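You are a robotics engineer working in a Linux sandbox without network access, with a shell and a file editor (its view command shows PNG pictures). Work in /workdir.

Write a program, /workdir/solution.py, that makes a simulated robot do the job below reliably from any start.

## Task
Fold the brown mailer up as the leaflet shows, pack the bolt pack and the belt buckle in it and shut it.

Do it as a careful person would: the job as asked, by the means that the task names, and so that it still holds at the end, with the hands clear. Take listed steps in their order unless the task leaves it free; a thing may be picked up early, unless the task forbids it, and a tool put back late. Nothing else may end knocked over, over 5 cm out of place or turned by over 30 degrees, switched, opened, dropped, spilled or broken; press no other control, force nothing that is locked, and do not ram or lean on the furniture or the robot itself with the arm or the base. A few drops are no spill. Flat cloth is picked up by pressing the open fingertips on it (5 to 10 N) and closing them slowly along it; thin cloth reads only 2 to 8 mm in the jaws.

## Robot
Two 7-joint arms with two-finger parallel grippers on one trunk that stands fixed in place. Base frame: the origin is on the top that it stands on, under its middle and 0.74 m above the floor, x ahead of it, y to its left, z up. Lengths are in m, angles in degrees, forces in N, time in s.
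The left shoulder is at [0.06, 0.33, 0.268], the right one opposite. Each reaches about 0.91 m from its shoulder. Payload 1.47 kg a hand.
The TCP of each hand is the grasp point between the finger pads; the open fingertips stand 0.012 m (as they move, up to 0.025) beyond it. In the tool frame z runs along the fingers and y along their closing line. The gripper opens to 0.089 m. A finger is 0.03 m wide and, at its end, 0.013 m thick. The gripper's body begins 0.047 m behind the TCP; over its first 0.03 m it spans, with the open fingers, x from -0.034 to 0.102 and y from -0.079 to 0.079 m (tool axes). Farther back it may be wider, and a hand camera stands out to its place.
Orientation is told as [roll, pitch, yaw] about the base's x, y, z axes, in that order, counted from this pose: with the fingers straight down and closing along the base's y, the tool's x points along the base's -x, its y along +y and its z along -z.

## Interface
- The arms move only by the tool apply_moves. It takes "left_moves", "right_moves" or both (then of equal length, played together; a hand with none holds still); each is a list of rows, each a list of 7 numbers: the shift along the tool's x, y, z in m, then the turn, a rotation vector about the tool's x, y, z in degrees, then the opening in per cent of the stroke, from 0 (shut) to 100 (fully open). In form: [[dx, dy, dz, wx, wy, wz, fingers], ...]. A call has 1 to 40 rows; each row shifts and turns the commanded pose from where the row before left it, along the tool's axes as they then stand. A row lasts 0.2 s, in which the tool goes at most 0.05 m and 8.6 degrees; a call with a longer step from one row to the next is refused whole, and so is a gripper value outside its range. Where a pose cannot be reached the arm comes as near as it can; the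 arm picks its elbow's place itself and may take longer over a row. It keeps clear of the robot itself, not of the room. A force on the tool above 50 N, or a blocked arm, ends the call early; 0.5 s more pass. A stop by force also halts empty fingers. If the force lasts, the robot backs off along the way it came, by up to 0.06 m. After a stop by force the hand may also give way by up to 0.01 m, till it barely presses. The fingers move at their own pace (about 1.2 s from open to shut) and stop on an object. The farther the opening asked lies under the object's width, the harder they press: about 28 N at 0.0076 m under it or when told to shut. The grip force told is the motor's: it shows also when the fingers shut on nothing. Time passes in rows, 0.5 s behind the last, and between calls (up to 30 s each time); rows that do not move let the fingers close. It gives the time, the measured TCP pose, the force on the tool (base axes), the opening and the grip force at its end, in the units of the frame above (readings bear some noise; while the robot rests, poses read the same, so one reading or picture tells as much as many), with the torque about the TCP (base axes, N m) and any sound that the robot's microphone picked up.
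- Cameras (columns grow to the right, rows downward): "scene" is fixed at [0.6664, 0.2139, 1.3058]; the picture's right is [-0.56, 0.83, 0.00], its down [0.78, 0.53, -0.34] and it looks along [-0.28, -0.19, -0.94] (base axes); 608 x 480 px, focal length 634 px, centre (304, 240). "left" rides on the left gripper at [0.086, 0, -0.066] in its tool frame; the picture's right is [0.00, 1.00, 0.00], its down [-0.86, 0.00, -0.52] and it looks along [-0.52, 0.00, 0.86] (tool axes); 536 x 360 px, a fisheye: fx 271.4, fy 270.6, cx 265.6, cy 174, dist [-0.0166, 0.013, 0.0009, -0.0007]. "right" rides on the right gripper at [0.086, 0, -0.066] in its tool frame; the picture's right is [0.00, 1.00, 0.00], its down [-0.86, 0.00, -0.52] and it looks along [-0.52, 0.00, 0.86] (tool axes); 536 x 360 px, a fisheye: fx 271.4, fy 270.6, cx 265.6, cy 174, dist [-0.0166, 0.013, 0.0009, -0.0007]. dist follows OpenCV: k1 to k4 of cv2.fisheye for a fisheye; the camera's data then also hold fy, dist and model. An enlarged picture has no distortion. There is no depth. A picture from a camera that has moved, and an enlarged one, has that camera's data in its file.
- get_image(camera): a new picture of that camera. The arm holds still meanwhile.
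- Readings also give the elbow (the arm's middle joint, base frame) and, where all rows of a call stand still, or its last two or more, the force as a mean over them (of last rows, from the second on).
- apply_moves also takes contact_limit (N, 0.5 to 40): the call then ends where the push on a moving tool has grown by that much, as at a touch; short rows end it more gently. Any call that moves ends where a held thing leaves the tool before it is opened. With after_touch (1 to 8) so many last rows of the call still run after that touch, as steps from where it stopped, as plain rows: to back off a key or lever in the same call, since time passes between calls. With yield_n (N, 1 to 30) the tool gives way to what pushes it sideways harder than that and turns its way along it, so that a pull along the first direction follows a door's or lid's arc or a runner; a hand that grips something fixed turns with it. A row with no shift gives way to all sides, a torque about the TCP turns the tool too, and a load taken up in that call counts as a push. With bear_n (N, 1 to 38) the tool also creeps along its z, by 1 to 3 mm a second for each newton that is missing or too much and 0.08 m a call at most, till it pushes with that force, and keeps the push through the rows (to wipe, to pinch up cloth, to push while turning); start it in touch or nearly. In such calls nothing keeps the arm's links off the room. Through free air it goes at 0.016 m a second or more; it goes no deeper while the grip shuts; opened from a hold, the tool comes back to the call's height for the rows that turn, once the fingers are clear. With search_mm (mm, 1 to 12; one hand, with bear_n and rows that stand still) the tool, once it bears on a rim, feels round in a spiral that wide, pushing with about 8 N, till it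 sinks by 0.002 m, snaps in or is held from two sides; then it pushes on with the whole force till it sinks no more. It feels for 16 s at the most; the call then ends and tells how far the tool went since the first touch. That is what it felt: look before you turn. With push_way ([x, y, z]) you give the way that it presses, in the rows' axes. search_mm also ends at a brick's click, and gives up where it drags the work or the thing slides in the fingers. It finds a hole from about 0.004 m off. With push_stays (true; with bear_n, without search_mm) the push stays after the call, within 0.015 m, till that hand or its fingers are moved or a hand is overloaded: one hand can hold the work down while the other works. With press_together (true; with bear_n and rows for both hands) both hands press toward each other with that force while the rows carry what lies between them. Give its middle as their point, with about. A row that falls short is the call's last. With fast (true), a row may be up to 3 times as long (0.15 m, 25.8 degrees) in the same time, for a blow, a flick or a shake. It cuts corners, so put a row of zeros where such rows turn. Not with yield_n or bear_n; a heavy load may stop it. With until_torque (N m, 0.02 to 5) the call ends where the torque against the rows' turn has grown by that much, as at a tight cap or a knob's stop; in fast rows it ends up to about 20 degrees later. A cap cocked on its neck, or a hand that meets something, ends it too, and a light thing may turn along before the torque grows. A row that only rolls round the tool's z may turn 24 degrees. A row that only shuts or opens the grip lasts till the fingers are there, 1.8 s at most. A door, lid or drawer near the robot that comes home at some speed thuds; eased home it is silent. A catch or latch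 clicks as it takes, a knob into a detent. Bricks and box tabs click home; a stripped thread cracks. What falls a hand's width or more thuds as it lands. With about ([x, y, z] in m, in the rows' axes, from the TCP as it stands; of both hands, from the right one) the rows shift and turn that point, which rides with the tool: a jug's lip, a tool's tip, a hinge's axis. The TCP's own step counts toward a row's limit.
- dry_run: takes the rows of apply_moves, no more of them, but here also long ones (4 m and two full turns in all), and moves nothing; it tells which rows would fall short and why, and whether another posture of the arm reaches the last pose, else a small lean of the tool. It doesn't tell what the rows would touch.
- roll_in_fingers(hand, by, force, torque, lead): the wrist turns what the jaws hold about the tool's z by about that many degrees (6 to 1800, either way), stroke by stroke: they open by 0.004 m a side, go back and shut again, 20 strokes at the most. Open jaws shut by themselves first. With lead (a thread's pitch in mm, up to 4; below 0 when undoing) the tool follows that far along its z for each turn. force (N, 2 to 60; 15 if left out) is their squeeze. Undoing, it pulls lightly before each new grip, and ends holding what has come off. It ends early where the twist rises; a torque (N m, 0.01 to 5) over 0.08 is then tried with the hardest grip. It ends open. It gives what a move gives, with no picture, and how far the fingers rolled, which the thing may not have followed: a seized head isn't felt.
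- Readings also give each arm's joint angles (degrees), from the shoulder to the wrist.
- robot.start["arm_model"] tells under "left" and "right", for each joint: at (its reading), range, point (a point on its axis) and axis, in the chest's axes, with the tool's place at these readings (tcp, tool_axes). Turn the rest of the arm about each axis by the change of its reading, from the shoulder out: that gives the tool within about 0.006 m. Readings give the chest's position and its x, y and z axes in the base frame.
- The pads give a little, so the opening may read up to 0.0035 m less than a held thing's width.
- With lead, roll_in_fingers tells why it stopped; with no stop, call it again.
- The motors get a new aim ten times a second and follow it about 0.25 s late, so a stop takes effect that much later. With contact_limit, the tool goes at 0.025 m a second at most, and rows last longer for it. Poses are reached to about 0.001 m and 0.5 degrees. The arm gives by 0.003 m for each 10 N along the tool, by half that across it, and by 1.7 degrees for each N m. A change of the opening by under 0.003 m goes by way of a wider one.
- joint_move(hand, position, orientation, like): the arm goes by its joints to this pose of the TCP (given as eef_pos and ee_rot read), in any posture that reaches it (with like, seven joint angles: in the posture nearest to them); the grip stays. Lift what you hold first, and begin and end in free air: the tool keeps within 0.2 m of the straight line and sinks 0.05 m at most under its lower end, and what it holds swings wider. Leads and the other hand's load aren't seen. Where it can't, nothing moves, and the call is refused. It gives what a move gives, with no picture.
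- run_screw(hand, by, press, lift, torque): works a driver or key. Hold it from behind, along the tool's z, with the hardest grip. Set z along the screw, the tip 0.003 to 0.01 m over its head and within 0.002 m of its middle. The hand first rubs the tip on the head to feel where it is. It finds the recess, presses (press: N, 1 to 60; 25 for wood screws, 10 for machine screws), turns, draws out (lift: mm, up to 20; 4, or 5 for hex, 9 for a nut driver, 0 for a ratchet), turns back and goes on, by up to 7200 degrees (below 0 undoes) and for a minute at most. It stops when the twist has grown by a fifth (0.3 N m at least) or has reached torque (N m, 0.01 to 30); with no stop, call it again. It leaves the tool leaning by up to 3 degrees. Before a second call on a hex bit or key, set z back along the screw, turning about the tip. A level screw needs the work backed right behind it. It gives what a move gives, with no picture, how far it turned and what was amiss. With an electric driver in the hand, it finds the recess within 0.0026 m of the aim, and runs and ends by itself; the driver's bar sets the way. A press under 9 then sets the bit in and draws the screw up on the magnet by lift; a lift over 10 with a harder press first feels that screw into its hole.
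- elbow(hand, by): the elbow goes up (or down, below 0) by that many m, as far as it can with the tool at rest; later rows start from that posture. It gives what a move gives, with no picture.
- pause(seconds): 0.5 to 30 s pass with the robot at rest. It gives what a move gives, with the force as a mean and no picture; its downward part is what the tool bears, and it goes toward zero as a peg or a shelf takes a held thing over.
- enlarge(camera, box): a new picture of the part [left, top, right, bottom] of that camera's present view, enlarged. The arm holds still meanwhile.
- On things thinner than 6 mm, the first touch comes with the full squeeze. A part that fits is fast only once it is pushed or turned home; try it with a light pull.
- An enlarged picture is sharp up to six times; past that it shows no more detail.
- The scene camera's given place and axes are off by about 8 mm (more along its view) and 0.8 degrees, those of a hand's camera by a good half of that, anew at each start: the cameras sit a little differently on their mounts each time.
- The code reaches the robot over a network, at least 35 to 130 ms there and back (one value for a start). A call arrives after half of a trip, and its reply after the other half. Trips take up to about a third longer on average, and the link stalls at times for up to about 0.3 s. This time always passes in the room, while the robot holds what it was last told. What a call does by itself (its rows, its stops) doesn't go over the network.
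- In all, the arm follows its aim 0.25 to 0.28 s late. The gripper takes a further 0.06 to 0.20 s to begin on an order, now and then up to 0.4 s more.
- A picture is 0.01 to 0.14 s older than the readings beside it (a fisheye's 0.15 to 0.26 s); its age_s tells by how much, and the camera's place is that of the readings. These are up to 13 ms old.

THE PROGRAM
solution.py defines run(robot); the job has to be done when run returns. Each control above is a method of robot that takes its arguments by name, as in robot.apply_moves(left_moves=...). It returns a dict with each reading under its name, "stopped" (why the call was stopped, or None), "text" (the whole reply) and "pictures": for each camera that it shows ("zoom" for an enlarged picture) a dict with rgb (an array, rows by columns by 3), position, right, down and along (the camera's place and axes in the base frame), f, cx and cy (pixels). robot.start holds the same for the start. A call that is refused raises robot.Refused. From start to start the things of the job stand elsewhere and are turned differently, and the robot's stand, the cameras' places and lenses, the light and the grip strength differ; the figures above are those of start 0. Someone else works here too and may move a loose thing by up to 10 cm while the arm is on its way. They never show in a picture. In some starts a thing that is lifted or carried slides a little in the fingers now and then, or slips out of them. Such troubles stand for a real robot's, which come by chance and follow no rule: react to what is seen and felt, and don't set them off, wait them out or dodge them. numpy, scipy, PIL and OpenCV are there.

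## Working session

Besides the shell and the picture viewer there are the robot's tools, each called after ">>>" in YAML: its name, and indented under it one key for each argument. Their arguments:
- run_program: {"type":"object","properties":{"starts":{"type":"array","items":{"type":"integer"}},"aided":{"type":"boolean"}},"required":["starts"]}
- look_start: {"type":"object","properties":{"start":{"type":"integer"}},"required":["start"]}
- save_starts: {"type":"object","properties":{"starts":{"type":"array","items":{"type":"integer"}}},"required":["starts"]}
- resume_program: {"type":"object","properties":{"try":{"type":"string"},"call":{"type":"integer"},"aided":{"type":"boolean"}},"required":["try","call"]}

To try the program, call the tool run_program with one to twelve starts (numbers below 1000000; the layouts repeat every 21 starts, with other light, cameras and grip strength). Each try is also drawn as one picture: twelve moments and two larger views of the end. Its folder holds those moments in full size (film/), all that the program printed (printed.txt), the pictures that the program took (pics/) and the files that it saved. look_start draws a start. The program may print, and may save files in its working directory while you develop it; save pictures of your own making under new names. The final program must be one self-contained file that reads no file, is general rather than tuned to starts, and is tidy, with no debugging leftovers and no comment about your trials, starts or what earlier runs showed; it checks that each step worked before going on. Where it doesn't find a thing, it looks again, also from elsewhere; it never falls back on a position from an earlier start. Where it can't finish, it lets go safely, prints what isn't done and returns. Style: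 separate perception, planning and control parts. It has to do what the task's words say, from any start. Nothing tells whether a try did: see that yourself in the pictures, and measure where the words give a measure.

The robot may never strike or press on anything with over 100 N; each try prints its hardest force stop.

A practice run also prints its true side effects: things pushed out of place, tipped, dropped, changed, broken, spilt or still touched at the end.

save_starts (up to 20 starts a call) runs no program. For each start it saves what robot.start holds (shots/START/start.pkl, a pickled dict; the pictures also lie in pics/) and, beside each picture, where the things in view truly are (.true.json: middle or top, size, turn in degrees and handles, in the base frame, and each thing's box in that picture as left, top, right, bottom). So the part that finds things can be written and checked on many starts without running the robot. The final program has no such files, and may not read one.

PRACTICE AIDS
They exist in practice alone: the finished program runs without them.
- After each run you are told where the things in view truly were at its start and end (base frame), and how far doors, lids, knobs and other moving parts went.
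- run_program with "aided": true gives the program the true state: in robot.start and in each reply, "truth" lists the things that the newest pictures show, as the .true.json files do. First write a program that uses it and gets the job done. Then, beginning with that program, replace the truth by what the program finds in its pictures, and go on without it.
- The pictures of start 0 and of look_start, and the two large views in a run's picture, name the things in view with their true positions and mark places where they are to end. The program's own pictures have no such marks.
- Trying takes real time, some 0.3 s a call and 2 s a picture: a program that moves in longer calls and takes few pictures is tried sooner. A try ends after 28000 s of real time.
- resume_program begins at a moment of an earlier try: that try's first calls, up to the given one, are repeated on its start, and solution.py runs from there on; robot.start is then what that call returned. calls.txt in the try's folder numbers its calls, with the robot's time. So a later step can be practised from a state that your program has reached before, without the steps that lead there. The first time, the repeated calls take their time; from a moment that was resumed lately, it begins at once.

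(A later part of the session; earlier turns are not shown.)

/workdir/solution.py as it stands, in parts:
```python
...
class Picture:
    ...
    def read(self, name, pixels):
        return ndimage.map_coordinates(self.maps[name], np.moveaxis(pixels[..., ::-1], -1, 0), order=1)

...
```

```bash
cd /workdir && grep -H "Trouble" runs/0{48,54,55,62}_*/printed.txt | cut -c1-200; sed -n '/^def pick_stroke/,/^def backstop_stroke/p' src/d_strokes.py
```

```text
runs/048_start1/printed.txt:Trouble in locking the first side wall: the tabs of the side wall have not clicked
runs/048_start1/printed.txt:Trouble in locking the first side wall: the tabs of the side wall have not clicked
runs/048_start1/printed.txt:Trouble in locking the first side wall: the tabs of the side wall have not clicked
runs/048_start12/printed.txt:Trouble in locking the second side wall: the tabs of the side wall have not clicked
runs/048_start12/printed.txt:Trouble in locking the second side wall: the tabs of the side wall have not clicked
runs/048_start12/printed.txt:Trouble in locking the second side wall: the tabs of the side wall have not clicked
runs/048_start14/printed.txt:Trouble in packing the belt buckle: the belt buckle is no longer where it was
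runs/048_start14/printed.txt:Trouble in packing the belt buckle: the belt buckle is no longer where it was
runs/048_start14/printed.txt:Trouble in packing the belt buckle: the belt buckle is no longer where it was
runs/048_start17/printed.txt:Trouble in packing the belt buckle: the left arm did not get through: stopped in row 15 (left hand): the held thing left the tool; the commanded pose is now the measured o
runs/048_start17/printed.txt:Trouble in packing the belt buckle: the right arm did not get through: it fell short
runs/048_start17/printed.txt:Trouble in packing the belt buckle: the right arm did not get through: it fell short
runs/048_start17/printed.txt:Trouble in letting go: the right arm did not get through: it fell short
runs/048_start3/printed.txt:Trouble in packing the belt buckle: the left arm did not get through: it fell short
runs/048_start3/printed.txt:Trouble in packing the belt buckle: the left arm did not get through: it fell short
runs/048_start3/printed.txt:Trouble in packing the belt buckle: the left arm did not get through: it fell short
runs/048_start5/printed.txt:Trouble in packing the belt buckle: the right hand has met something in its way
runs/048_start9/printed.txt:Trouble in locking the second side wall: the tabs of the side wall have not clicked
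runs/048_start9/printed.txt:Trouble in packing the belt buckle: the belt buckle is no longer where it was
runs/054_start24/printed.txt:Trouble in folding the front wall: the right arm did not get through: it fell short
runs/054_start24/printed.txt:Trouble in packing the bolt pack: the right arm did not get through: stopped in row 8 (right hand): the held thing left the tool; the commanded pose is now the measured on
runs/054_start24/printed.txt:Trouble in packing the belt buckle: the left hand has met something in its way
runs/054_start24/printed.txt:Trouble in packing the belt buckle: the left hand has met something in its way
runs/054_start24/printed.txt:Trouble in shutting the lid: the tuck panel stands at 75 degrees
runs/054_start24/printed.txt:Trouble in shutting the lid: the tuck panel stands at 75 degrees
runs/054_start24/printed.txt:Trouble in shutting the lid: the tuck panel stands at 75 degrees
runs/054_start24/printed.txt:Trouble in shutting the lid: the tuck panel stands at 75 degrees
runs/054_start27/printed.txt:Trouble in folding the back wall: the back panel stands at 34 degrees
runs/054_start27/printed.txt:Trouble in folding the back wall: the mailer is not found
runs/054_start27/printed.txt:Trouble in folding the back wall: the right hand has not got the wing
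runs/054_start27/printed.txt:Trouble in folding the back wall: the right hand has not got the wing
runs/054_start28/printed.txt:Trouble in folding the front wall: the right arm did not get through: it fell short
runs/054_start28/printed.txt:Trouble in folding the front wall: the right arm did not get through: it fell short
runs/054_start28/printed.txt:Trouble in folding the front wall: the right arm did not get through: it fell short
runs/054_start28/printed.txt:Trouble in folding the front wall: the right arm did not get through: it fell short
runs/054_start29/printed.txt:Trouble in folding the front wall: the right hand has not got the front wall
runs/054_start29/printed.txt:Trouble in packing the belt buckle: the left hand has met something in its way
runs/054_start29/printed.txt:Trouble in packing the belt buckle: the left hand has met something in its way
runs/054_start29/printed.txt:Trouble in packing the belt buckle: the left hand has met something in its way
runs/054_start29/printed.txt:Trouble in packing the belt buckle: the left hand has met something in its way
runs/054_start32/printed.txt:Trouble in packing the bolt pack: the left hand has met something in its way
runs/054_start34/printed.txt:Trouble in packing the belt buckle: the left arm did not get through: stopped in row 40 (left hand): the held thing left the tool; the commanded pose is now the measured o
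runs/054_start34/printed.txt:Trouble in shutting the lid: the tuck panel stands at 75 degrees
runs/054_start34/printed.txt:Trouble in shutting the lid: the tuck panel stands at 75 degrees
runs/054_start34/printed.txt:Trouble in shutting the lid: the tuck panel stands at 75 degrees
runs/054_start34/printed.txt:Trouble in shutting the lid: the tuck panel stands at 75 degrees
runs/054_start36/printed.txt:Trouble in packing the belt buckle: the right arm did not get through: it fell short
runs/054_start37/printed.txt:Trouble in packing the belt buckle: the left arm did not get through: stopped in row 1 (left hand): the arm was blocked; the commanded pose is now the measured one
runs/054_start37/printed.txt:Trouble in packing the belt buckle: the left arm did not get through: stopped in row 1 (left hand): the arm was blocked; the commanded pose is now the measured one
runs/054_start37/printed.txt:Trouble in packing the belt buckle: the left arm did not get through: stopped in row 1 (left hand): the arm was blocked (forearm on something outside); the commanded pose 
runs/054_start37/printed.txt:Trouble in packing the belt buckle: the left arm did not get through: stopped in row 1 (left hand): the arm was blocked; the commanded pose is now the measured one
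runs/055_start42/printed.txt:Trouble in folding the first ears: the left arm was stopped on its way: stopped (left hand): the force on the tool passed its limit at 54 N (the readings are from after th
runs/055_start42/printed.txt:Trouble in folding the first ears: the mailer is not found
runs/055_start45/printed.txt:Trouble in packing the belt buckle: the left arm was stopped on its way: stopped (left hand): the arm was blocked (upper arm on something outside); the commanded pose is n
runs/055_start54/printed.txt:Trouble in packing the bolt pack: the left arm did not get through: stopped in row 8 (left hand): the held thing left the tool; the commanded pose is now the measured one
runs/055_start56/printed.txt:Trouble in looking round: the left arm was stopped on its way: stopped (left hand): the force on the tool passed its limit at 53 N (the readings are from after the stop); 
runs/055_start58/printed.txt:Trouble in packing the belt buckle: the right arm did not get through: stopped in row 12 (right hand): the held thing left the tool; the commanded pose is now the measured
runs/055_start62/printed.txt:Trouble in looking round: the bolt pack is not found
runs/055_start62/printed.txt:Trouble in looking round: the bolt pack is not found
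runs/055_start62/printed.txt:Trouble in looking round: the bolt pack is not found
runs/055_start62/printed.txt:Trouble in looking round: the bolt pack is not found
runs/062_start64/printed.txt:Trouble in shutting the lid: the tuck panel stands at 74 degrees
runs/062_start64/printed.txt:Trouble in shutting the lid: the tuck panel stands at 74 degrees
runs/062_start64/printed.txt:Trouble in shutting the lid: the tuck panel stands at 74 degrees
runs/062_start64/printed.txt:Trouble in shutting the lid: the tuck panel stands at 74 degrees
runs/062_start69/printed.txt:Trouble in packing the belt buckle: the right arm did not get through: stopped in row 9 (right hand): the held thing left the tool; the commanded pose is now the measured 
runs/062_start70/printed.txt:Trouble in shutting the lid: the tuck panel stands at 75 degrees
runs/062_start70/printed.txt:Trouble in shutting the lid: the tuck panel stands at 75 degrees
runs/062_start70/printed.txt:Trouble in shutting the lid: the tuck panel stands at 74 degrees
runs/062_start70/printed.txt:Trouble in shutting the lid: the tuck panel stands at 74 degrees
runs/062_start79/printed.txt:Trouble in shutting the lid: the tuck panel stands at 74 degrees
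runs/062_start79/printed.txt:Trouble in shutting the lid: the tuck panel stands at 74 degrees
runs/062_start79/printed.txt:Trouble in shutting the lid: the tuck panel stands at 74 degrees
runs/062_start79/printed.txt:Trouble in shutting the lid: the tuck panel stands at 74 degrees
runs/062_start80/printed.txt:Trouble in packing the bolt pack: the left arm did not get through: stopped in row 9 (left hand): the held thing left the tool; the commanded pose is now the measured one
runs/062_start83/printed.txt:Trouble in packing the belt buckle: the left arm did not get through: stopped in row 17 (left hand): the held thing left the tool; the commanded pose is now the measured o
def pick_stroke(item, lean, way):
    grip = item_grip(item, item.frame, item.level, lean, way)
    round_it = grip.opened(.056 if item.level else .074)
    return dict(approach=[round_it.backed(.1), round_it.backed(.035)], down=[round_it], lift=[grip.shifted(.02 * UP)])


def place_strokes(item, lean, way, box, goal, packed):
    """Ways to carry the picked item to the goal, turning either way round, and to set it down there.

    It goes low, except near the mailer. One that is packed comes in past the lid's wings, and is eased against the back
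    wall to leave room for the tuck flap."""
    def carried(frame):
        apart = box_gap(box.from_base(frame.origin), (-.095, -.06, 0), (.095, .06, 0))
        return item_grip(item, frame, np.interp(apart, (.09, .14), (.085, .035)), lean, way)
    u = np.clip(box.from_base(item.frame.origin)[0], -.19, .19)
    gates = [Frame(*box.to_base((u, v, 0))[:2], goal.yaw) for v in (-.005, -.05)] if packed else [goal]
    down = item_grip(item, goal, CARD * packed + .002, lean, way)
    rest = down.shifted(box.axes @ (0, .009 * packed, 0))
    free = rest.opened(item.size[1] + .007)
    by = wrap(goal.yaw - item.frame.yaw)
    return [dict(carry=[carried(frame) for frame in [item.frame] + slide(item.frame, gate, spin) + [goal]],
                 lower=[down], settle=[rest], leave=[free, free.shifted(.09 * UP)])
            for gate in gates for spin in (by, by - 360 * np.sign(by)) if abs(spin) < 290]


def free_spots(room, box, item, others):
    """Places on the table from where the item is easily packed, whichever way it lies."""
    front = min(.29, room.front - .065)
    spots = [(front, box.y + .27), (.21, box.y + .24), (front, box.y + .33), (front, box.y - .23), (front, box.y - .29)]
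    return [spot for spot in spots if np.linalg.norm(spot - item.values[:2]) > .03
            and all(np.linalg.norm(spot - other.values[:2]) > .12 for other in others)]


def shove_strokes(room, box, item, others):
    """Groups of ways to push an item that cannot be gripped, with the shut fingers; those towards a free spot come first."""
    def stroke(azimuth, back, camera):
        along = bearing(azimuth, 0)
        behind = ((item.frame.origin - item.rim()[:, 0]) @ along).max()
        first, last = (Frame(0, 0, 0).hand(item.frame.origin + (by - behind) * along + .009 * UP, back, camera) for by in (-.028, .07))
        return dict(approach=[first.shifted(.09 * UP)], down=[first], push=[last], leave=[last.shifted(.09 * UP - .01 * along)])

    def distance_left(azimuth):
        return cdist([item.values[:2] + .07 * bearing(azimuth, 0)[:2]], spots).min()
    spots = free_spots(room, box, item, others)
    azimuths = [a for a in item.frame.yaw + np.arange(0, 360, 30) if distance_left(a) < cdist([item.values[:2]], spots).min()]
    return [[stroke(a, back, bearing(a + spin, 0)) for back in (UP, bearing(a, 55), bearing(a - 70, 55), bearing(a + 70, 55))
             for spin in (0, 90, 180, 270)] for a in sorted(azimuths, key=distance_left)]


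def backstop_stroke(box):
```

```bash
cd /workdir && cp -r src dev/src_v7 && cat src/[a-f]_*.py > solution.py && python -c "import ast,sys; ast.parse(open('solution.py').read())" && python -m pyflakes solution.py 2>&1 | head
```

```text
python3.13: No module named pyflakes
```

>>> run_program:
  starts: [84,85,86,87,88,89,90,91,92,93,94,95]
  aided: false

```text
start 84: the program ran to its end; ended at 970 s after 427 calls; force stops 0; side effects: none; picture: runs/063_start84/film.png
truly, at the start (base frame, m): brown mailer middle [0.248, 0.014, 0.002], turned 83.0 degrees; bolt pack middle [0.282, -0.283, 0.009], turned -139.0 degrees; brown mailer inside top [0.244, 0.014, 0.003], turned 83.0 degrees; belt buckle middle [0.248, 0.325, 0.011], turned 23.0 degrees; brown mailer left front ear middle [0.32, -0.111, 0.002], turned to -0.0 degrees (shut 90.0, open 0.0); brown mailer right front ear middle [0.347, 0.118, 0.002], turned to -0.0 degrees (shut 90.0, open 0.0); brown mailer right inner wall middle [0.27, 0.207, 0.002], turned to 0.0 degrees (shut 90.0, open 0.0); brown mailer right wall top middle [0.266, 0.172, 0.002], turned to 0.0 degrees (shut 90.0, open 0.0); brown mailer left wall top middle [0.229, -0.145, 0.002], turned to 0.0 degrees (shut 90.0, open 0.0); brown mailer left inner wall middle [0.225, -0.179, 0.002], turned to 0.0 degrees (shut 90.0, open 0.0); brown mailer front wall middle [0.335, 0.003, 0.002], turned to 0.0 degrees (shut 90.0, open 0.0); brown mailer left outer wall middle [0.233, -0.11, 0.002], turned to -0.0 degrees (shut 90.0, open 0.0); brown mailer right outer wall middle [0.262, 0.138, 0.002], turned to -0.0 degrees (shut 90.0, open 0.0); brown mailer right back ear middle [0.175, 0.138, 0.002], turned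 to 0.0 degrees (shut 90.0, open 0.0); brown mailer left back ear middle [0.148, -0.09, 0.002], turned to 0.0 degrees (shut 90.0, open 0.0); memory key middle [0.28, -0.469, 0.014], turned 82.0 degrees
truly, at the end (base frame, m): brown mailer middle [0.287, -0.052, 0.002], turned -61.0 degrees; bolt pack middle [0.304, -0.074, 0.012], turned -153.0 degrees; brown mailer inside top [0.291, -0.05, 0.003], turned -61.0 degrees; belt buckle middle [0.276, -0.024, 0.014], turned -153.0 degrees; brown mailer right wall top middle [0.331, -0.131, 0.064], turned to 91.8 degrees (shut 90.0, open 0.0); brown mailer right outer wall middle [0.332, -0.134, 0.033], turned to 89.5 degrees (shut 90.0, open 0.0); brown mailer right lid wing middle [0.328, -0.117, 0.045], turned to 103.3 degrees (shut 90.0, open 0.0); brown mailer right inner wall middle [0.329, -0.128, 0.033], turned to 87.5 degrees (shut 90.0, open 0.0); brown mailer lid middle [0.292, -0.049, 0.067], turned to 90.8 degrees (shut 90.0, open 0.0); memory key middle [0.28, -0.469, 0.014], turned 82.0 degrees; brown mailer back wall middle [0.339, -0.024, 0.033], turned to 86.3 degrees (shut 90.0, open 0.0); brown mailer tuck flap middle [0.242, -0.077, 0.042], turned to 87.7 degrees (shut 90.0, open 0.0); brown mailer front wall middle [0.237, -0.08, 0.033], turned to 87.6 degrees (shut 90.0, open 0.0); brown mailer left back ear middle [0.273, 0.043, 0.033], turned to 89.5 degrees (shut 90.0, open 0.0); brown mailer left wall top middle [0.244, 0.027, 0.065], turned to 90.5 degrees (shut 90.0, open 0.0); memory key middle [0.28, -0.527, 0.014], turned 86.0 degrees
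truly, parts that move: brown mailer left front ear turns from 90 (shut) to 0 (open) degrees: -0 at the start, -0 to 154 on the way, 89.5 at the end; brown mailer right front ear turns from 90 (shut) to 0 (open) degrees: -0 at the start, -0 to 154.4 on the way, 89.5 at the end; brown mailer right inner wall turns from 90 (shut) to 0 (open) degrees: 0 at the start, 0 to 109.3 on the way, 87.5 at the end; brown mailer right wall top turns from 90 (shut) to 0 (open) degrees: 0 at the start, 0 to 99.8 on the way, 91.8 at the end; brown mailer left wall top turns from 90 (shut) to 0 (open) degrees: 0 at the start, 0 to 98.6 on the way, 90.5 at the end; brown mailer left inner wall turns from 90 (shut) to 0 (open) degrees: 0 at the start, 0 to 109.7 on the way, 88.9 at the end; brown mailer front wall turns from 90 (shut) to 0 (open) degrees: 0 at the start, 0 to 129.5 on the way, 87.6 at the end; brown mailer left outer wall turns from 90 (shut) to 0 (open) degrees: -0 at the start, -0.6 to 90.5 on the way, 89.5 at the end
Trouble in folding the first wing: the right hand has not got the wing on the lid
The mailer is folded, packed and shut.

start 85: the program ran to its end; ended at 1092 s after 489 calls; force stops 0; side effects: none; picture: runs/063_start85/film.png
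truly, at the start (base frame, m): brown mailer middle [0.176, -0.11, 0.002], turned 68.0 degrees; bolt pack middle [0.2, -0.4, 0.009], turned -128.0 degrees; brown mailer inside top [0.172, -0.108, 0.003], turned 68.0 degrees; belt buckle middle [0.044, 0.187, 0.011], turned 123.0 degrees; push rivet middle [0.01, -0.677, 0.017], turned -90.0 degrees; heater key middle [0.085, -0.685, 0.014], turned 78.0 degrees; push rivet middle [0.01, -0.633, 0.017], turned -90.0 degrees; switch slider middle [0.155, -0.685, 0.017], turned 90.0 degrees; fan key middle [0.085, -0.627, 0.014], turned 74.0 degrees; rivet block middle [0.01, -0.655, 0.009], turned 90.0 degrees; switch slider middle [0.155, -0.627, 0.017], turned 96.0 degrees; memory key middle [0.23, -0.685, 0.014], turned 90.0 degrees; relay middle [0.085, -0.57, 0.008], turned 90.0 degrees; circuit board middle [0.0, -0.9, 0.021], turned 90.0 degrees; switch slider middle [0.155, -0.569, 0.017], turned 102.0 degrees; memory key middle [0.23, -0.627, 0.014], turned 86.0 degrees
truly, at the end (base frame, m): brown mailer middle [0.256, -0.069, 0.002], turned -61.0 degrees; bolt pack middle [0.277, -0.088, 0.012], turned 28.0 degrees; brown mailer inside top [0.26, -0.067, 0.003], turned -61.0 degrees; belt buckle middle [0.247, -0.039, 0.014], turned -150.0 degrees; brown mailer right wall top middle [0.3, -0.148, 0.065], turned to 89.4 degrees (shut 90.0, open 0.0); brown mailer right outer wall middle [0.301, -0.151, 0.033], turned to 89.5 degrees (shut 90.0, open 0.0); brown mailer right lid wing middle [0.296, -0.134, 0.046], turned to 103.3 degrees (shut 90.0, open 0.0); brown mailer right inner wall middle [0.298, -0.144, 0.034], turned to 90.0 degrees (shut 90.0, open 0.0); brown mailer right front ear middle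 [0.27, -0.164, 0.034], turned to 89.5 degrees (shut 90.0, open 0.0); brown mailer lid middle [0.261, -0.066, 0.069], turned to 88.5 degrees (shut 90.0, open 0.0); brown mailer back wall middle [0.307, -0.041, 0.033], turned to 87.1 degrees (shut 90.0, open 0.0); brown mailer tuck flap middle [0.211, -0.094, 0.045], turned to 89.3 degrees (shut 90.0, open 0.0); brown mailer front wall middle [0.205, -0.097, 0.033], turned to 85.4 degrees (shut 90.0, open 0.0); brown mailer left back ear middle [0.242, 0.026, 0.033], turned to 89.5 degrees (shut 90.0, open 0.0); brown mailer left wall top middle [0.213, 0.011, 0.064], turned to 91.5 degrees (shut 90.0, open 0.0); brown mailer left lid wing middle [0.222, 0.0, 0.046], turned to 102.9 degrees (shut 90.0, open 0.0)
truly, parts that move: brown mailer left front ear turns from 90 (shut) to 0 (open) degrees: -0 at the start, -0 to 154 on the way, 89.5 at the end; brown mailer front wall turns from 90 (shut) to 0 (open) degrees: 0 at the start, 0 to 129 on the way, 85.4 at the end; brown mailer right front ear turns from 90 (shut) to 0 (open) degrees: -0 at the start, -0 to 150.9 on the way, 89.5 at the end; brown mailer left outer wall turns from 90 (shut) to 0 (open) degrees: -0 at the start, -1.4 to 90.5 on the way, 89.5 at the end; brown mailer right inner wall turns from 90 (shut) to 0 (open) degrees: 0 at the start, 0 to 110.7 on the way, 90 at the end; brown mailer right wall top turns from 90 (shut) to 0 (open) degrees: 0 at the start, 0 to 94.4 on the way, 89.4 at the end; brown mailer left wall top turns from 90 (shut) to 0 (open) degrees: 0 at the start, 0 to 98.3 on the way, 91.5 at the end; brown mailer right outer wall turns from 90 (shut) to 0 (open) degrees: -0 at the start, -0 to 90.5 on the way, 89.5 at the end
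The mailer is folded, packed and shut.

start 86: the program ran to its end; ended at 1026 s after 469 calls; force stops 0; side effects: none; picture: runs/063_start86/film.png
truly, at the start (base frame, m): brown mailer middle [0.24, -0.045, 0.002], turned 83.0 degrees; bolt pack middle [0.247, -0.382, 0.009], turned 75.0 degrees; brown mailer inside top [0.236, -0.045, 0.003], turned 83.0 degrees; belt buckle middle [0.2, 0.281, 0.011], turned 80.0 degrees; brown mailer right front ear middle [0.34, 0.058, 0.002], turned to -0.0 degrees (shut 90.0, open 0.0); brown mailer right outer wall middle [0.255, 0.079, 0.002], turned to -0.0 degrees (shut 90.0, open 0.0); brown mailer right wall top middle [0.26, 0.114, 0.002], turned to 0.0 degrees (shut 90.0, open 0.0); brown mailer right inner wall middle [0.264, 0.148, 0.002], turned to 0.0 degrees (shut 90.0, open 0.0); brown mailer front wall middle [0.327, -0.056, 0.002], turned to 0.0 degrees (shut 90.0, open 0.0); brown mailer left front ear middle [0.311, -0.17, 0.002], turned to -0.0 degrees (shut 90.0, open 0.0); brown mailer right back ear middle [0.168, 0.08, 0.002], turned to 0.0 degrees (shut 90.0, open 0.0); brown mailer left inner wall middle [0.215, -0.238, 0.002], turned to 0.0 degrees (shut 90.0, open 0.0); brown mailer left wall top middle [0.219, -0.204, 0.002], turned to 0.0 degrees (shut 90.0, open 0.0); brown mailer left outer wall middle [0.224, -0.169, 0.002], turned to -0.0 degrees (shut 90.0, open 0.0); brown mailer back wall middle [0.152, -0.034, 0.002], turned to -0.0 degrees (shut 90.0, open 0.0); brown mailer left back ear middle [0.139, -0.148, 0.002], turned to 0.0 degrees (shut 90.0, open 0.0)
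truly, at the end (base frame, m): brown mailer middle [0.29, -0.07, 0.002], turned -62.0 degrees; bolt pack middle [0.31, -0.089, 0.012], turned -154.0 degrees; brown mailer inside top [0.294, -0.068, 0.003], turned -62.0 degrees; belt buckle middle [0.282, -0.041, 0.014], turned -152.0 degrees; brown mailer right wall top middle [0.333, -0.149, 0.064], turned to 91.8 degrees (shut 90.0, open 0.0); brown mailer right outer wall middle [0.335, -0.152, 0.033], turned to 89.5 degrees (shut 90.0, open 0.0); brown mailer right lid wing middle [0.33, -0.136, 0.045], turned to 103.3 degrees (shut 90.0, open 0.0); brown mailer right inner wall middle [0.331, -0.146, 0.033], turned to 87.5 degrees (shut 90.0, open 0.0); brown mailer lid middle [0.296, -0.067, 0.068], turned to 90.3 degrees (shut 90.0, open 0.0); brown mailer back wall middle [0.342, -0.042, 0.033], turned to 86.2 degrees (shut 90.0, open 0.0); brown mailer tuck flap middle [0.245, -0.094, 0.043], turned to 88.0 degrees (shut 90.0, open 0.0); brown mailer front wall middle [0.239, -0.098, 0.033], turned to 87.0 degrees (shut 90.0, open 0.0); brown mailer left back ear middle [0.277, 0.025, 0.033], turned to 89.5 degrees (shut 90.0, open 0.0); memory key middle [0.28, -0.519, 0.014], turned 82.0 degrees; brown mailer left wall top middle [0.248, 0.009, 0.064], turned to 91.3 degrees (shut 90.0, open 0.0); brown mailer left lid wing middle [0.258, 0.0, 0.045], turned to 102.8 degrees (shut 90.0, open 0.0)
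truly, parts that move: brown mailer right front ear turns from 90 (shut) to 0 (open) degrees: -0 at the start, -0 to 152.2 on the way, 89.5 at the end; brown mailer right outer wall turns from 90 (shut) to 0 (open) degrees: -0 at the start, -0 to 90.4 on the way, 89.5 at the end; brown mailer right wall top turns from 90 (shut) to 0 (open) degrees: 0 at the start, 0 to 98.3 on the way, 91.8 at the end; brown mailer right inner wall turns from 90 (shut) to 0 (open) degrees: 0 at the start, 0 to 110 on the way, 87.5 at the end; brown mailer front wall turns from 90 (shut) to 0 (open) degrees: 0 at the start, -2.9 to 129.3 on the way, 87 at the end; brown mailer left front ear turns from 90 (shut) to 0 (open) degrees: -0 at the start, -0 to 152.5 on the way, 89.5 at the end; brown mailer right back ear turns from 90 (shut) to 0 (open) degrees: 0 at the start, -31.5 to 149.5 on the way, 89.5 at the end; brown mailer left inner wall turns from 90 (shut) to 0 (open) degrees: 0 at the start, 0 to 109.7 on the way, 88.1 at the end
The mailer is folded, packed and shut.

start 87: the program ran to its end; ended at 1170 s after 515 calls; force stops 0; side effects: none; picture: runs/063_start87/film.png
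truly, at the start (base frame, m): brown mailer middle [0.167, -0.101, 0.002], turned 119.0 degrees; bolt pack middle [0.244, -0.44, 0.009], turned -138.0 degrees; brown mailer inside top [0.163, -0.103, 0.003], turned 119.0 degrees; belt buckle middle [0.114, 0.23, 0.011], turned 22.0 degrees; push rivet middle [0.01, -0.677, 0.017], turned -90.0 degrees; heater key middle [0.085, -0.685, 0.014], turned 78.0 degrees; push rivet middle [0.01, -0.633, 0.017], turned -90.0 degrees; brown mailer left front ear middle [0.299, -0.159, 0.002], turned to -0.0 degrees (shut 90.0, open 0.0); switch slider middle [0.155, -0.685, 0.017], turned 90.0 degrees; fan key middle [0.085, -0.627, 0.014], turned 74.0 degrees; rivet block middle [0.01, -0.655, 0.009], turned 90.0 degrees; brown mailer front wall middle [0.244, -0.058, 0.002], turned to 0.0 degrees (shut 90.0, open 0.0); switch slider middle [0.155, -0.627, 0.017], turned 96.0 degrees; memory key middle [0.23, -0.685, 0.014], turned 90.0 degrees; relay middle [0.085, -0.57, 0.008], turned 90.0 degrees; circuit board middle [0.0, -0.9, 0.021], turned 90.0 degrees
truly, at the end (base frame, m): brown mailer middle [0.26, -0.068, 0.002], turned -62.0 degrees; bolt pack middle [0.28, -0.089, 0.012], turned 27.0 degrees; brown mailer inside top [0.264, -0.066, 0.003], turned -62.0 degrees; belt buckle middle [0.252, -0.039, 0.014], turned -150.0 degrees; brown mailer right wall top middle [0.302, -0.148, 0.065], turned to 90.2 degrees (shut 90.0, open 0.0); brown mailer right outer wall middle [0.304, -0.151, 0.033], turned to 89.5 degrees (shut 90.0, open 0.0); brown mailer right lid wing middle [0.301, -0.133, 0.044], turned to 103.3 degrees (shut 90.0, open 0.0); brown mailer right inner wall middle [0.301, -0.144, 0.034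], turned to 89.2 degrees (shut 90.0, open 0.0); brown mailer lid middle [0.266, -0.065, 0.067], turned to 92.6 degrees (shut 90.0, open 0.0); brown mailer back wall middle [0.312, -0.04, 0.033], turned to 85.1 degrees (shut 90.0, open 0.0); brown mailer tuck flap middle [0.215, -0.092, 0.041], turned to 85.8 degrees (shut 90.0, open 0.0); brown mailer front wall middle [0.209, -0.095, 0.033], turned to 86.9 degrees (shut 90.0, open 0.0); brown mailer left back ear middle [0.248, 0.028, 0.034], turned to 89.5 degrees (shut 90.0, open 0.0); brown mailer left wall top middle [0.218, 0.012, 0.064], turned to 92.1 degrees (shut 90.0, open 0.0); brown mailer left lid wing middle [0.229, 0.002, 0.044], turned to 103.0 degrees (shut 90.0, open 0.0); brown mailer left outer wall middle [0.216, 0.015, 0.033], turned to 89.5 degrees (shut 90.0, open 0.0)
truly, parts that move: brown mailer left front ear turns from 90 (shut) to 0 (open) degrees: -0 at the start, -0 to 152.8 on the way, 89.5 at the end; brown mailer front wall turns from 90 (shut) to 0 (open) degrees: 0 at the start, -1.4 to 129.6 on the way, 86.9 at the end; brown mailer left inner wall turns from 90 (shut) to 0 (open) degrees: 0 at the start, 0 to 109.5 on the way, 87.2 at the end; brown mailer left wall top turns from 90 (shut) to 0 (open) degrees: 0 at the start, 0 to 98.6 on the way, 92.1 at the end; brown mailer left outer wall turns from 90 (shut) to 0 (open) degrees: -0 at the start, -0.6 to 90.5 on the way, 89.5 at the end; brown mailer left back ear turns from 90 (shut) to 0 (open) degrees: 0 at the start, -10.7 to 148.2 on the way, 89.5 at the end; brown mailer left lid wing turns from 90 (shut) to 0 (open) degrees: 0 at the start, -3.4 to 172 on the way, 103 at the end; brown mailer back wall turns from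 90 (shut) to 0 (open) degrees: -0 at the start, -0.5 to 146.7 on the way, 85.1 at the end
Trouble in packing the bolt pack: the right hand has not got the bolt pack
The mailer is folded, packed and shut.

start 88: the program ran to its end; ended at 966 s after 448 calls; force stops 0; side effects: none; picture: runs/063_start88/film.png
truly, at the start (base frame, m): brown mailer middle [0.247, -0.045, 0.002], turned 122.0 degrees; bolt pack middle [0.15, -0.432, 0.009], turned 105.0 degrees; brown mailer inside top [0.243, -0.047, 0.003], turned 122.0 degrees; belt buckle middle [0.287, 0.335, 0.011], turned -45.0 degrees; switch slider middle [0.205, -0.635, 0.017], turned 90.0 degrees; heater key middle [0.135, -0.635, 0.014], turned 78.0 degrees; memory key middle [0.28, -0.635, 0.014], turned 90.0 degrees; push rivet middle [0.06, -0.627, 0.017], turned -90.0 degrees; switch slider middle [0.205, -0.577, 0.017], turned 96.0 degrees; fan key middle [0.135, -0.577, 0.014], turned 74.0 degrees; memory key middle [0.28, -0.577, 0.014], turned 86.0 degrees; push rivet middle [0.06, -0.583, 0.017], turned -90.0 degrees; rivet block middle [0.06, -0.605, 0.009], turned 90.0 degrees; brown mailer front wall middle [0.321, 0.002, 0.002], turned to 0.0 degrees (shut 90.0, open 0.0); circuit board middle [0.05, -0.85, 0.021], turned 90.0 degrees; switch slider middle [0.205, -0.519, 0.017], turned 102.0 degrees
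truly, at the end (base frame, m): brown mailer middle [0.289, -0.067, 0.002], turned -63.0 degrees; brown mailer inside top [0.293, -0.065, 0.003], turned -63.0 degrees; belt buckle middle [0.279, -0.04, 0.014], turned -152.0 degrees; brown mailer right wall top middle [0.33, -0.147, 0.065], turned to 88.9 degrees (shut 90.0, open 0.0); brown mailer right outer wall middle [0.332, -0.15, 0.033], turned to 89.5 degrees (shut 90.0, open 0.0); brown mailer right lid wing middle [0.328, -0.133, 0.044], turned to 103.3 degrees (shut 90.0, open 0.0); brown mailer right inner wall middle [0.328, -0.144, 0.034], turned to 90.5 degrees (shut 90.0, open 0.0); brown mailer right front ear middle [0.3, -0.162, 0.033], turned to 89.5 degrees (shut 90.0, open 0.0); brown mailer lid middle [0.294, -0.064, 0.067], turned to 91.0 degrees (shut 90.0, open 0.0); brown mailer back wall middle [0.341, -0.04, 0.033], turned to 86.4 degrees (shut 90.0, open 0.0); brown mailer tuck flap middle [0.243, -0.09, 0.041], turned to 87.3 degrees (shut 90.0, open 0.0); brown mailer front wall middle [0.237, -0.093, 0.033], turned to 86.6 degrees (shut 90.0, open 0.0); brown mailer left back ear middle [0.278, 0.029, 0.033], turned to 89.5 degrees (shut 90.0, open 0.0); memory key middle [0.28, -0.519, 0.014], turned 82.0 degrees; brown mailer left wall top middle [0.248, 0.013, 0.064], turned to 91.9 degrees (shut 90.0, open 0.0); brown mailer left lid wing middle [0.258, 0.003, 0.044], turned to 102.7 degrees (shut 90.0, open 0.0)
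truly, parts that move: brown mailer front wall turns from 90 (shut) to 0 (open) degrees: 0 at the start, -2.7 to 129.6 on the way, 86.6 at the end; brown mailer left wall top turns from 90 (shut) to 0 (open) degrees: 0 at the start, 0 to 98.2 on the way, 91.9 at the end; brown mailer left inner wall turns from 90 (shut) to 0 (open) degrees: 0 at the start, 0 to 109.7 on the way, 87.5 at the end; brown mailer left outer wall turns from 90 (shut) to 0 (open) degrees: -0 at the start, -0.8 to 90.4 on the way, 89.5 at the end; brown mailer left front ear turns from 90 (shut) to 0 (open) degrees: -0 at the start, -0 to 149.6 on the way, 89.5 at the end; brown mailer left back ear turns from 90 (shut) to 0 (open) degrees: 0 at the start, -9.7 to 149.4 on the way, 89.5 at the end; brown mailer back wall turns from 90 (shut) to 0 (open) degrees: -0 at the start, -0.7 to 146.1 on the way, 86.4 at the end; brown mailer left lid wing turns from 90 (shut) to 0 (open) degrees: 0 at the start, -4.5 to 172 on the way, 102.7 at the end
The mailer is folded, packed and shut.

start 89: the program ran to its end; ended at 946 s after 427 calls; force stops 0; side effects: none; picture: runs/063_start89/film.png
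truly, at the start (base frame, m): brown mailer middle [0.247, -0.052, 0.002], turned 83.0 degrees; bolt pack middle [0.245, -0.397, 0.009], turned 102.0 degrees; brown mailer inside top [0.243, -0.051, 0.003], turned 83.0 degrees; belt buckle middle [0.228, 0.222, 0.011], turned -164.0 degrees; brown mailer right front ear middle [0.347, 0.052, 0.002], turned to -0.0 degrees (shut 90.0, open 0.0); brown mailer front wall middle [0.334, -0.062, 0.002], turned to 0.0 degrees (shut 90.0, open 0.0); brown mailer right outer wall middle [0.262, 0.072, 0.002], turned to -0.0 degrees (shut 90.0, open 0.0); brown mailer right wall top middle [0.266, 0.107, 0.002], turned to 0.0 degrees (shut 90.0, open 0.0); brown mailer right inner wall middle [0.27, 0.141, 0.002], turned to 0.0 degrees (shut 90.0, open 0.0); brown mailer left front ear middle [0.319, -0.176, 0.002], turned to -0.0 degrees (shut 90.0, open 0.0); brown mailer right back ear middle [0.175, 0.073, 0.002], turned to 0.0 degrees (shut 90.0, open 0.0); brown mailer left inner wall middle [0.224, -0.245, 0.002], turned to 0.0 degrees (shut 90.0, open 0.0); brown mailer left wall top middle [0.228, -0.211, 0.002], turned to 0.0 degrees (shut 90.0, open 0.0); brown mailer left outer wall middle [0.232, -0.176, 0.002], turned to -0.0 degrees (shut 90.0, open 0.0); brown mailer back wall middle [0.16, -0.041, 0.002], turned to -0.0 degrees (shut 90.0, open 0.0); brown mailer left back ear middle [0.147, -0.156, 0.002], turned to 0.0 degrees (shut 90.0, open 0.0)
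truly, at the end (base frame, m): brown mailer middle [0.288, -0.072, 0.002], turned -62.0 degrees; bolt pack middle [0.305, -0.095, 0.012], turned -152.0 degrees; brown mailer inside top [0.292, -0.07, 0.003], turned -62.0 degrees; belt buckle middle [0.278, -0.042, 0.014], turned -153.0 degrees; brown mailer right wall top middle [0.33, -0.151, 0.065], turned to 90.8 degrees (shut 90.0, open 0.0); brown mailer right back ear middle [0.36, -0.136, 0.033], turned to 89.5 degrees (shut 90.0, open 0.0); brown mailer right outer wall middle [0.332, -0.154, 0.033], turned to 89.5 degrees (shut 90.0, open 0.0); brown mailer right lid wing middle [0.327, -0.138, 0.044], turned to 103.3 degrees (shut 90.0, open 0.0); brown mailer right inner wall middle [0.329, -0.148, 0.033], turned to 88.5 degrees (shut 90.0, open 0.0); brown mailer lid middle [0.292, -0.069, 0.067], turned to 90.7 degrees (shut 90.0, open 0.0); brown mailer back wall middle [0.339, -0.044, 0.033], turned to 86.9 degrees (shut 90.0, open 0.0); brown mailer tuck flap middle [0.242, -0.096, 0.041], turned to 87.8 degrees (shut 90.0, open 0.0); brown mailer front wall middle [0.237, -0.099, 0.033], turned to 86.8 degrees (shut 90.0, open 0.0); brown mailer left back ear middle [0.275, 0.023, 0.033], turned to 89.5 degrees (shut 90.0, open 0.0); brown mailer left wall top middle [0.246, 0.008, 0.064], turned to 92.4 degrees (shut 90.0, open 0.0); brown mailer left lid wing middle [0.255, -0.002, 0.044], turned to 102.8 degrees (shut 90.0, open 0.0)
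truly, parts that move: brown mailer right front ear turns from 90 (shut) to 0 (open) degrees: -0 at the start, -0 to 151.9 on the way, 89.5 at the end; brown mailer front wall turns from 90 (shut) to 0 (open) degrees: 0 at the start, -1.4 to 129.9 on the way, 86.8 at the end; brown mailer right outer wall turns from 90 (shut) to 0 (open) degrees: -0 at the start, -0 to 90.5 on the way, 89.5 at the end; brown mailer right wall top turns from 90 (shut) to 0 (open) degrees: 0 at the start, 0 to 98.1 on the way, 90.8 at the end; brown mailer right inner wall turns from 90 (shut) to 0 (open) degrees: 0 at the start, 0 to 110.2 on the way, 88.5 at the end; brown mailer left front ear turns from 90 (shut) to 0 (open) degrees: -0 at the start, -0 to 154.4 on the way, 89.5 at the end; brown mailer right back ear turns from 90 (shut) to 0 (open) degrees: 0 at the start, -25.8 to 148.3 on the way, 89.5 at the end; brown mailer left inner wall turns from 90 (shut) to 0 (open) degrees: 0 at the start, 0 to 109.2 on the way, 86.9 at the end
The mailer is folded, packed and shut.

start 90: the program ran to its end; ended at 1062 s after 478 calls; force stops 0; side effects: none; picture: runs/063_start90/film.png
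truly, at the start (base frame, m): brown mailer middle [0.163, -0.116, 0.002], turned 119.0 degrees; bolt pack middle [0.2, -0.388, 0.009], turned 145.0 degrees; brown mailer inside top [0.16, -0.118, 0.003], turned 119.0 degrees; belt buckle middle [0.121, 0.217, 0.011], turned -165.0 degrees; push rivet middle [0.01, -0.677, 0.017], turned -90.0 degrees; heater key middle [0.085, -0.685, 0.014], turned 78.0 degrees; push rivet middle [0.01, -0.633, 0.017], turned -90.0 degrees; switch slider middle [0.155, -0.685, 0.017], turned 90.0 degrees; fan key middle [0.085, -0.627, 0.014], turned 74.0 degrees; rivet block middle [0.01, -0.655, 0.009], turned 90.0 degrees; switch slider middle [0.155, -0.627, 0.017], turned 96.0 degrees; memory key middle [0.23, -0.685, 0.014], turned 90.0 degrees; relay middle [0.085, -0.57, 0.008], turned 90.0 degrees; circuit board middle [0.0, -0.9, 0.021], turned 90.0 degrees; switch slider middle [0.155, -0.569, 0.017], turned 102.0 degrees; memory key middle [0.23, -0.627, 0.014], turned 86.0 degrees
truly, at the end (base frame, m): brown mailer middle [0.257, -0.068, 0.002], turned -62.0 degrees; bolt pack middle [0.279, -0.088, 0.012], turned -151.0 degrees; brown mailer inside top [0.261, -0.066, 0.003], turned -62.0 degrees; belt buckle middle [0.248, -0.038, 0.014], turned -149.0 degrees; brown mailer right wall top middle [0.3, -0.147, 0.065], turned to 84.5 degrees (shut 90.0, open 0.0); brown mailer right back ear middle [0.33, -0.131, 0.033], turned to 89.5 degrees (shut 90.0, open 0.0); brown mailer right outer wall middle [0.302, -0.15, 0.033], turned to 89.5 degrees (shut 90.0, open 0.0); brown mailer right lid wing middle [0.297, -0.133, 0.045], turned to 103.3 degrees (shut 90.0, open 0.0); brown mailer right inner wall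 middle [0.298, -0.144, 0.034], turned to 94.8 degrees (shut 90.0, open 0.0); brown mailer right front ear middle [0.271, -0.163, 0.033], turned to 89.5 degrees (shut 90.0, open 0.0); brown mailer lid middle [0.262, -0.065, 0.067], turned to 90.8 degrees (shut 90.0, open 0.0); brown mailer back wall middle [0.309, -0.04, 0.033], turned to 86.4 degrees (shut 90.0, open 0.0); brown mailer tuck flap middle [0.212, -0.092, 0.042], turned to 87.6 degrees (shut 90.0, open 0.0); brown mailer front wall middle [0.206, -0.096, 0.033], turned to 86.9 degrees (shut 90.0, open 0.0); brown mailer left back ear middle [0.244, 0.027, 0.033], turned to 89.5 degrees (shut 90.0, open 0.0); brown mailer left wall top middle [0.214, 0.012, 0.064], turned to 91.6 degrees (shut 90.0, open 0.0)
truly, parts that move: brown mailer left inner wall turns from 90 (shut) to 0 (open) degrees: 0 at the start, 0 to 110.2 on the way, 87.7 at the end; brown mailer left wall top turns from 90 (shut) to 0 (open) degrees: 0 at the start, 0 to 98 on the way, 91.6 at the end; brown mailer left front ear turns from 90 (shut) to 0 (open) degrees: -0 at the start, -0 to 154.2 on the way, 89.5 at the end; brown mailer left outer wall turns from 90 (shut) to 0 (open) degrees: -0 at the start, -0.1 to 90.5 on the way, 89.5 at the end; brown mailer left back ear turns from 90 (shut) to 0 (open) degrees: 0 at the start, -11.8 to 146.9 on the way, 89.5 at the end; brown mailer front wall turns from 90 (shut) to 0 (open) degrees: 0 at the start, -0.4 to 129.5 on the way, 86.9 at the end; brown mailer left lid wing turns from 90 (shut) to 0 (open) degrees: 0 at the start, -4.6 to 172 on the way, 102.8 at the end; brown mailer back wall turns from 90 (shut) to 0 (open) degrees: -0 at the start, -0.5 to 147.4 on the way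, 86.4 at the end
The mailer is folded, packed and shut.

start 91: the program ran to its end; ended at 974 s after 444 calls; force stops 0; side effects: none; picture: runs/063_start91/film.png
truly, at the start (base frame, m): brown mailer middle [0.201, -0.053, 0.002], turned 63.0 degrees; bolt pack middle [0.26, -0.307, 0.009], turned -1.0 degrees; brown mailer inside top [0.197, -0.051, 0.003], turned 63.0 degrees; belt buckle middle [0.184, 0.317, 0.011], turned -91.0 degrees; brown mailer right inner wall middle [0.29, 0.12, 0.002], turned to 0.0 degrees (shut 90.0, open 0.0); brown mailer right front ear middle [0.331, 0.01, 0.002], turned to -0.0 degrees (shut 90.0, open 0.0); brown mailer right wall top middle [0.274, 0.09, 0.002], turned to 0.0 degrees (shut 90.0, open 0.0); brown mailer right outer wall middle [0.258, 0.059, 0.002], turned to -0.0 degrees (shut 90.0, open 0.0); brown mailer left front ear middle [0.225, -0.195, 0.002], turned to -0.0 degrees (shut 90.0, open 0.0); brown mailer front wall middle [0.279, -0.093, 0.002], turned to 0.0 degrees (shut 90.0, open 0.0); brown mailer right back ear middle [0.176, 0.089, 0.002], turned to 0.0 degrees (shut 90.0, open 0.0); memory key middle [0.28, -0.519, 0.014], turned 82.0 degrees; memory key middle [0.28, -0.577, 0.014], turned 86.0 degrees; brown mailer left outer wall middle [0.144, -0.164, 0.002], turned to -0.0 degrees (shut 90.0, open 0.0); switch slider middle [0.205, -0.519, 0.017], turned 102.0 degrees; brown mailer left wall top middle [0.128, -0.195, 0.002], turned to 0.0 degrees (shut 90.0, open 0.0)
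truly, at the end (base frame, m): brown mailer middle [0.289, -0.068, 0.002], turned -62.0 degrees; bolt pack middle [0.308, -0.088, 0.012], turned 27.0 degrees; brown mailer inside top [0.293, -0.067, 0.003], turned -62.0 degrees; belt buckle middle [0.277, -0.04, 0.014], turned -152.0 degrees; brown mailer right wall top middle [0.332, -0.148, 0.064], turned to 91.1 degrees (shut 90.0, open 0.0); brown mailer right back ear middle [0.361, -0.132, 0.033], turned to 89.5 degrees (shut 90.0, open 0.0); brown mailer right outer wall middle [0.333, -0.151, 0.033], turned to 89.5 degrees (shut 90.0, open 0.0); brown mailer right lid wing middle [0.329, -0.134, 0.045], turned to 103.3 degrees (shut 90.0, open 0.0); brown mailer right inner wall middle [0.33, -0.145, 0.033], turned to 88.2 degrees (shut 90.0, open 0.0); brown mailer right front ear middle [0.302, -0.164, 0.033], turned to 89.5 degrees (shut 90.0, open 0.0); brown mailer lid middle [0.294, -0.066, 0.068], turned to 90.6 degrees (shut 90.0, open 0.0); brown mailer back wall middle [0.341, -0.041, 0.033], turned to 86.1 degrees (shut 90.0, open 0.0); brown mailer tuck flap middle [0.244, -0.093, 0.043], turned to 87.5 degrees (shut 90.0, open 0.0); brown mailer front wall middle [0.237, -0.096, 0.033], turned to 86.0 degrees (shut 90.0, open 0.0); brown mailer left back ear middle [0.277, 0.027, 0.033], turned to 89.5 degrees (shut 90.0, open 0.0); memory key middle [0.28, -0.519, 0.014], turned 82.0 degrees
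truly, parts that move: brown mailer right inner wall turns from 90 (shut) to 0 (open) degrees: 0 at the start, 0 to 109.3 on the way, 88.2 at the end; brown mailer right front ear turns from 90 (shut) to 0 (open) degrees: -0 at the start, -0 to 153.1 on the way, 89.5 at the end; brown mailer right wall top turns from 90 (shut) to 0 (open) degrees: 0 at the start, 0 to 99.2 on the way, 91.1 at the end; brown mailer right outer wall turns from 90 (shut) to 0 (open) degrees: -0 at the start, -0 to 90.5 on the way, 89.5 at the end; brown mailer left front ear turns from 90 (shut) to 0 (open) degrees: -0 at the start, -0 to 153.1 on the way, 89.5 at the end; brown mailer front wall turns from 90 (shut) to 0 (open) degrees: 0 at the start, -0.3 to 129.1 on the way, 86 at the end; brown mailer right back ear turns from 90 (shut) to 0 (open) degrees: 0 at the start, -27.8 to 148.6 on the way, 89.5 at the end; brown mailer left outer wall turns from 90 (shut) to 0 (open) degrees: -0 at the start, -1 to 90.5 on the way, 89.5 at the end
The mailer is folded, packed and shut.

start 92: the program ran to its end; ended at 1038 s after 475 calls; force stops 0; side effects: none; picture: runs/063_start92/film.png
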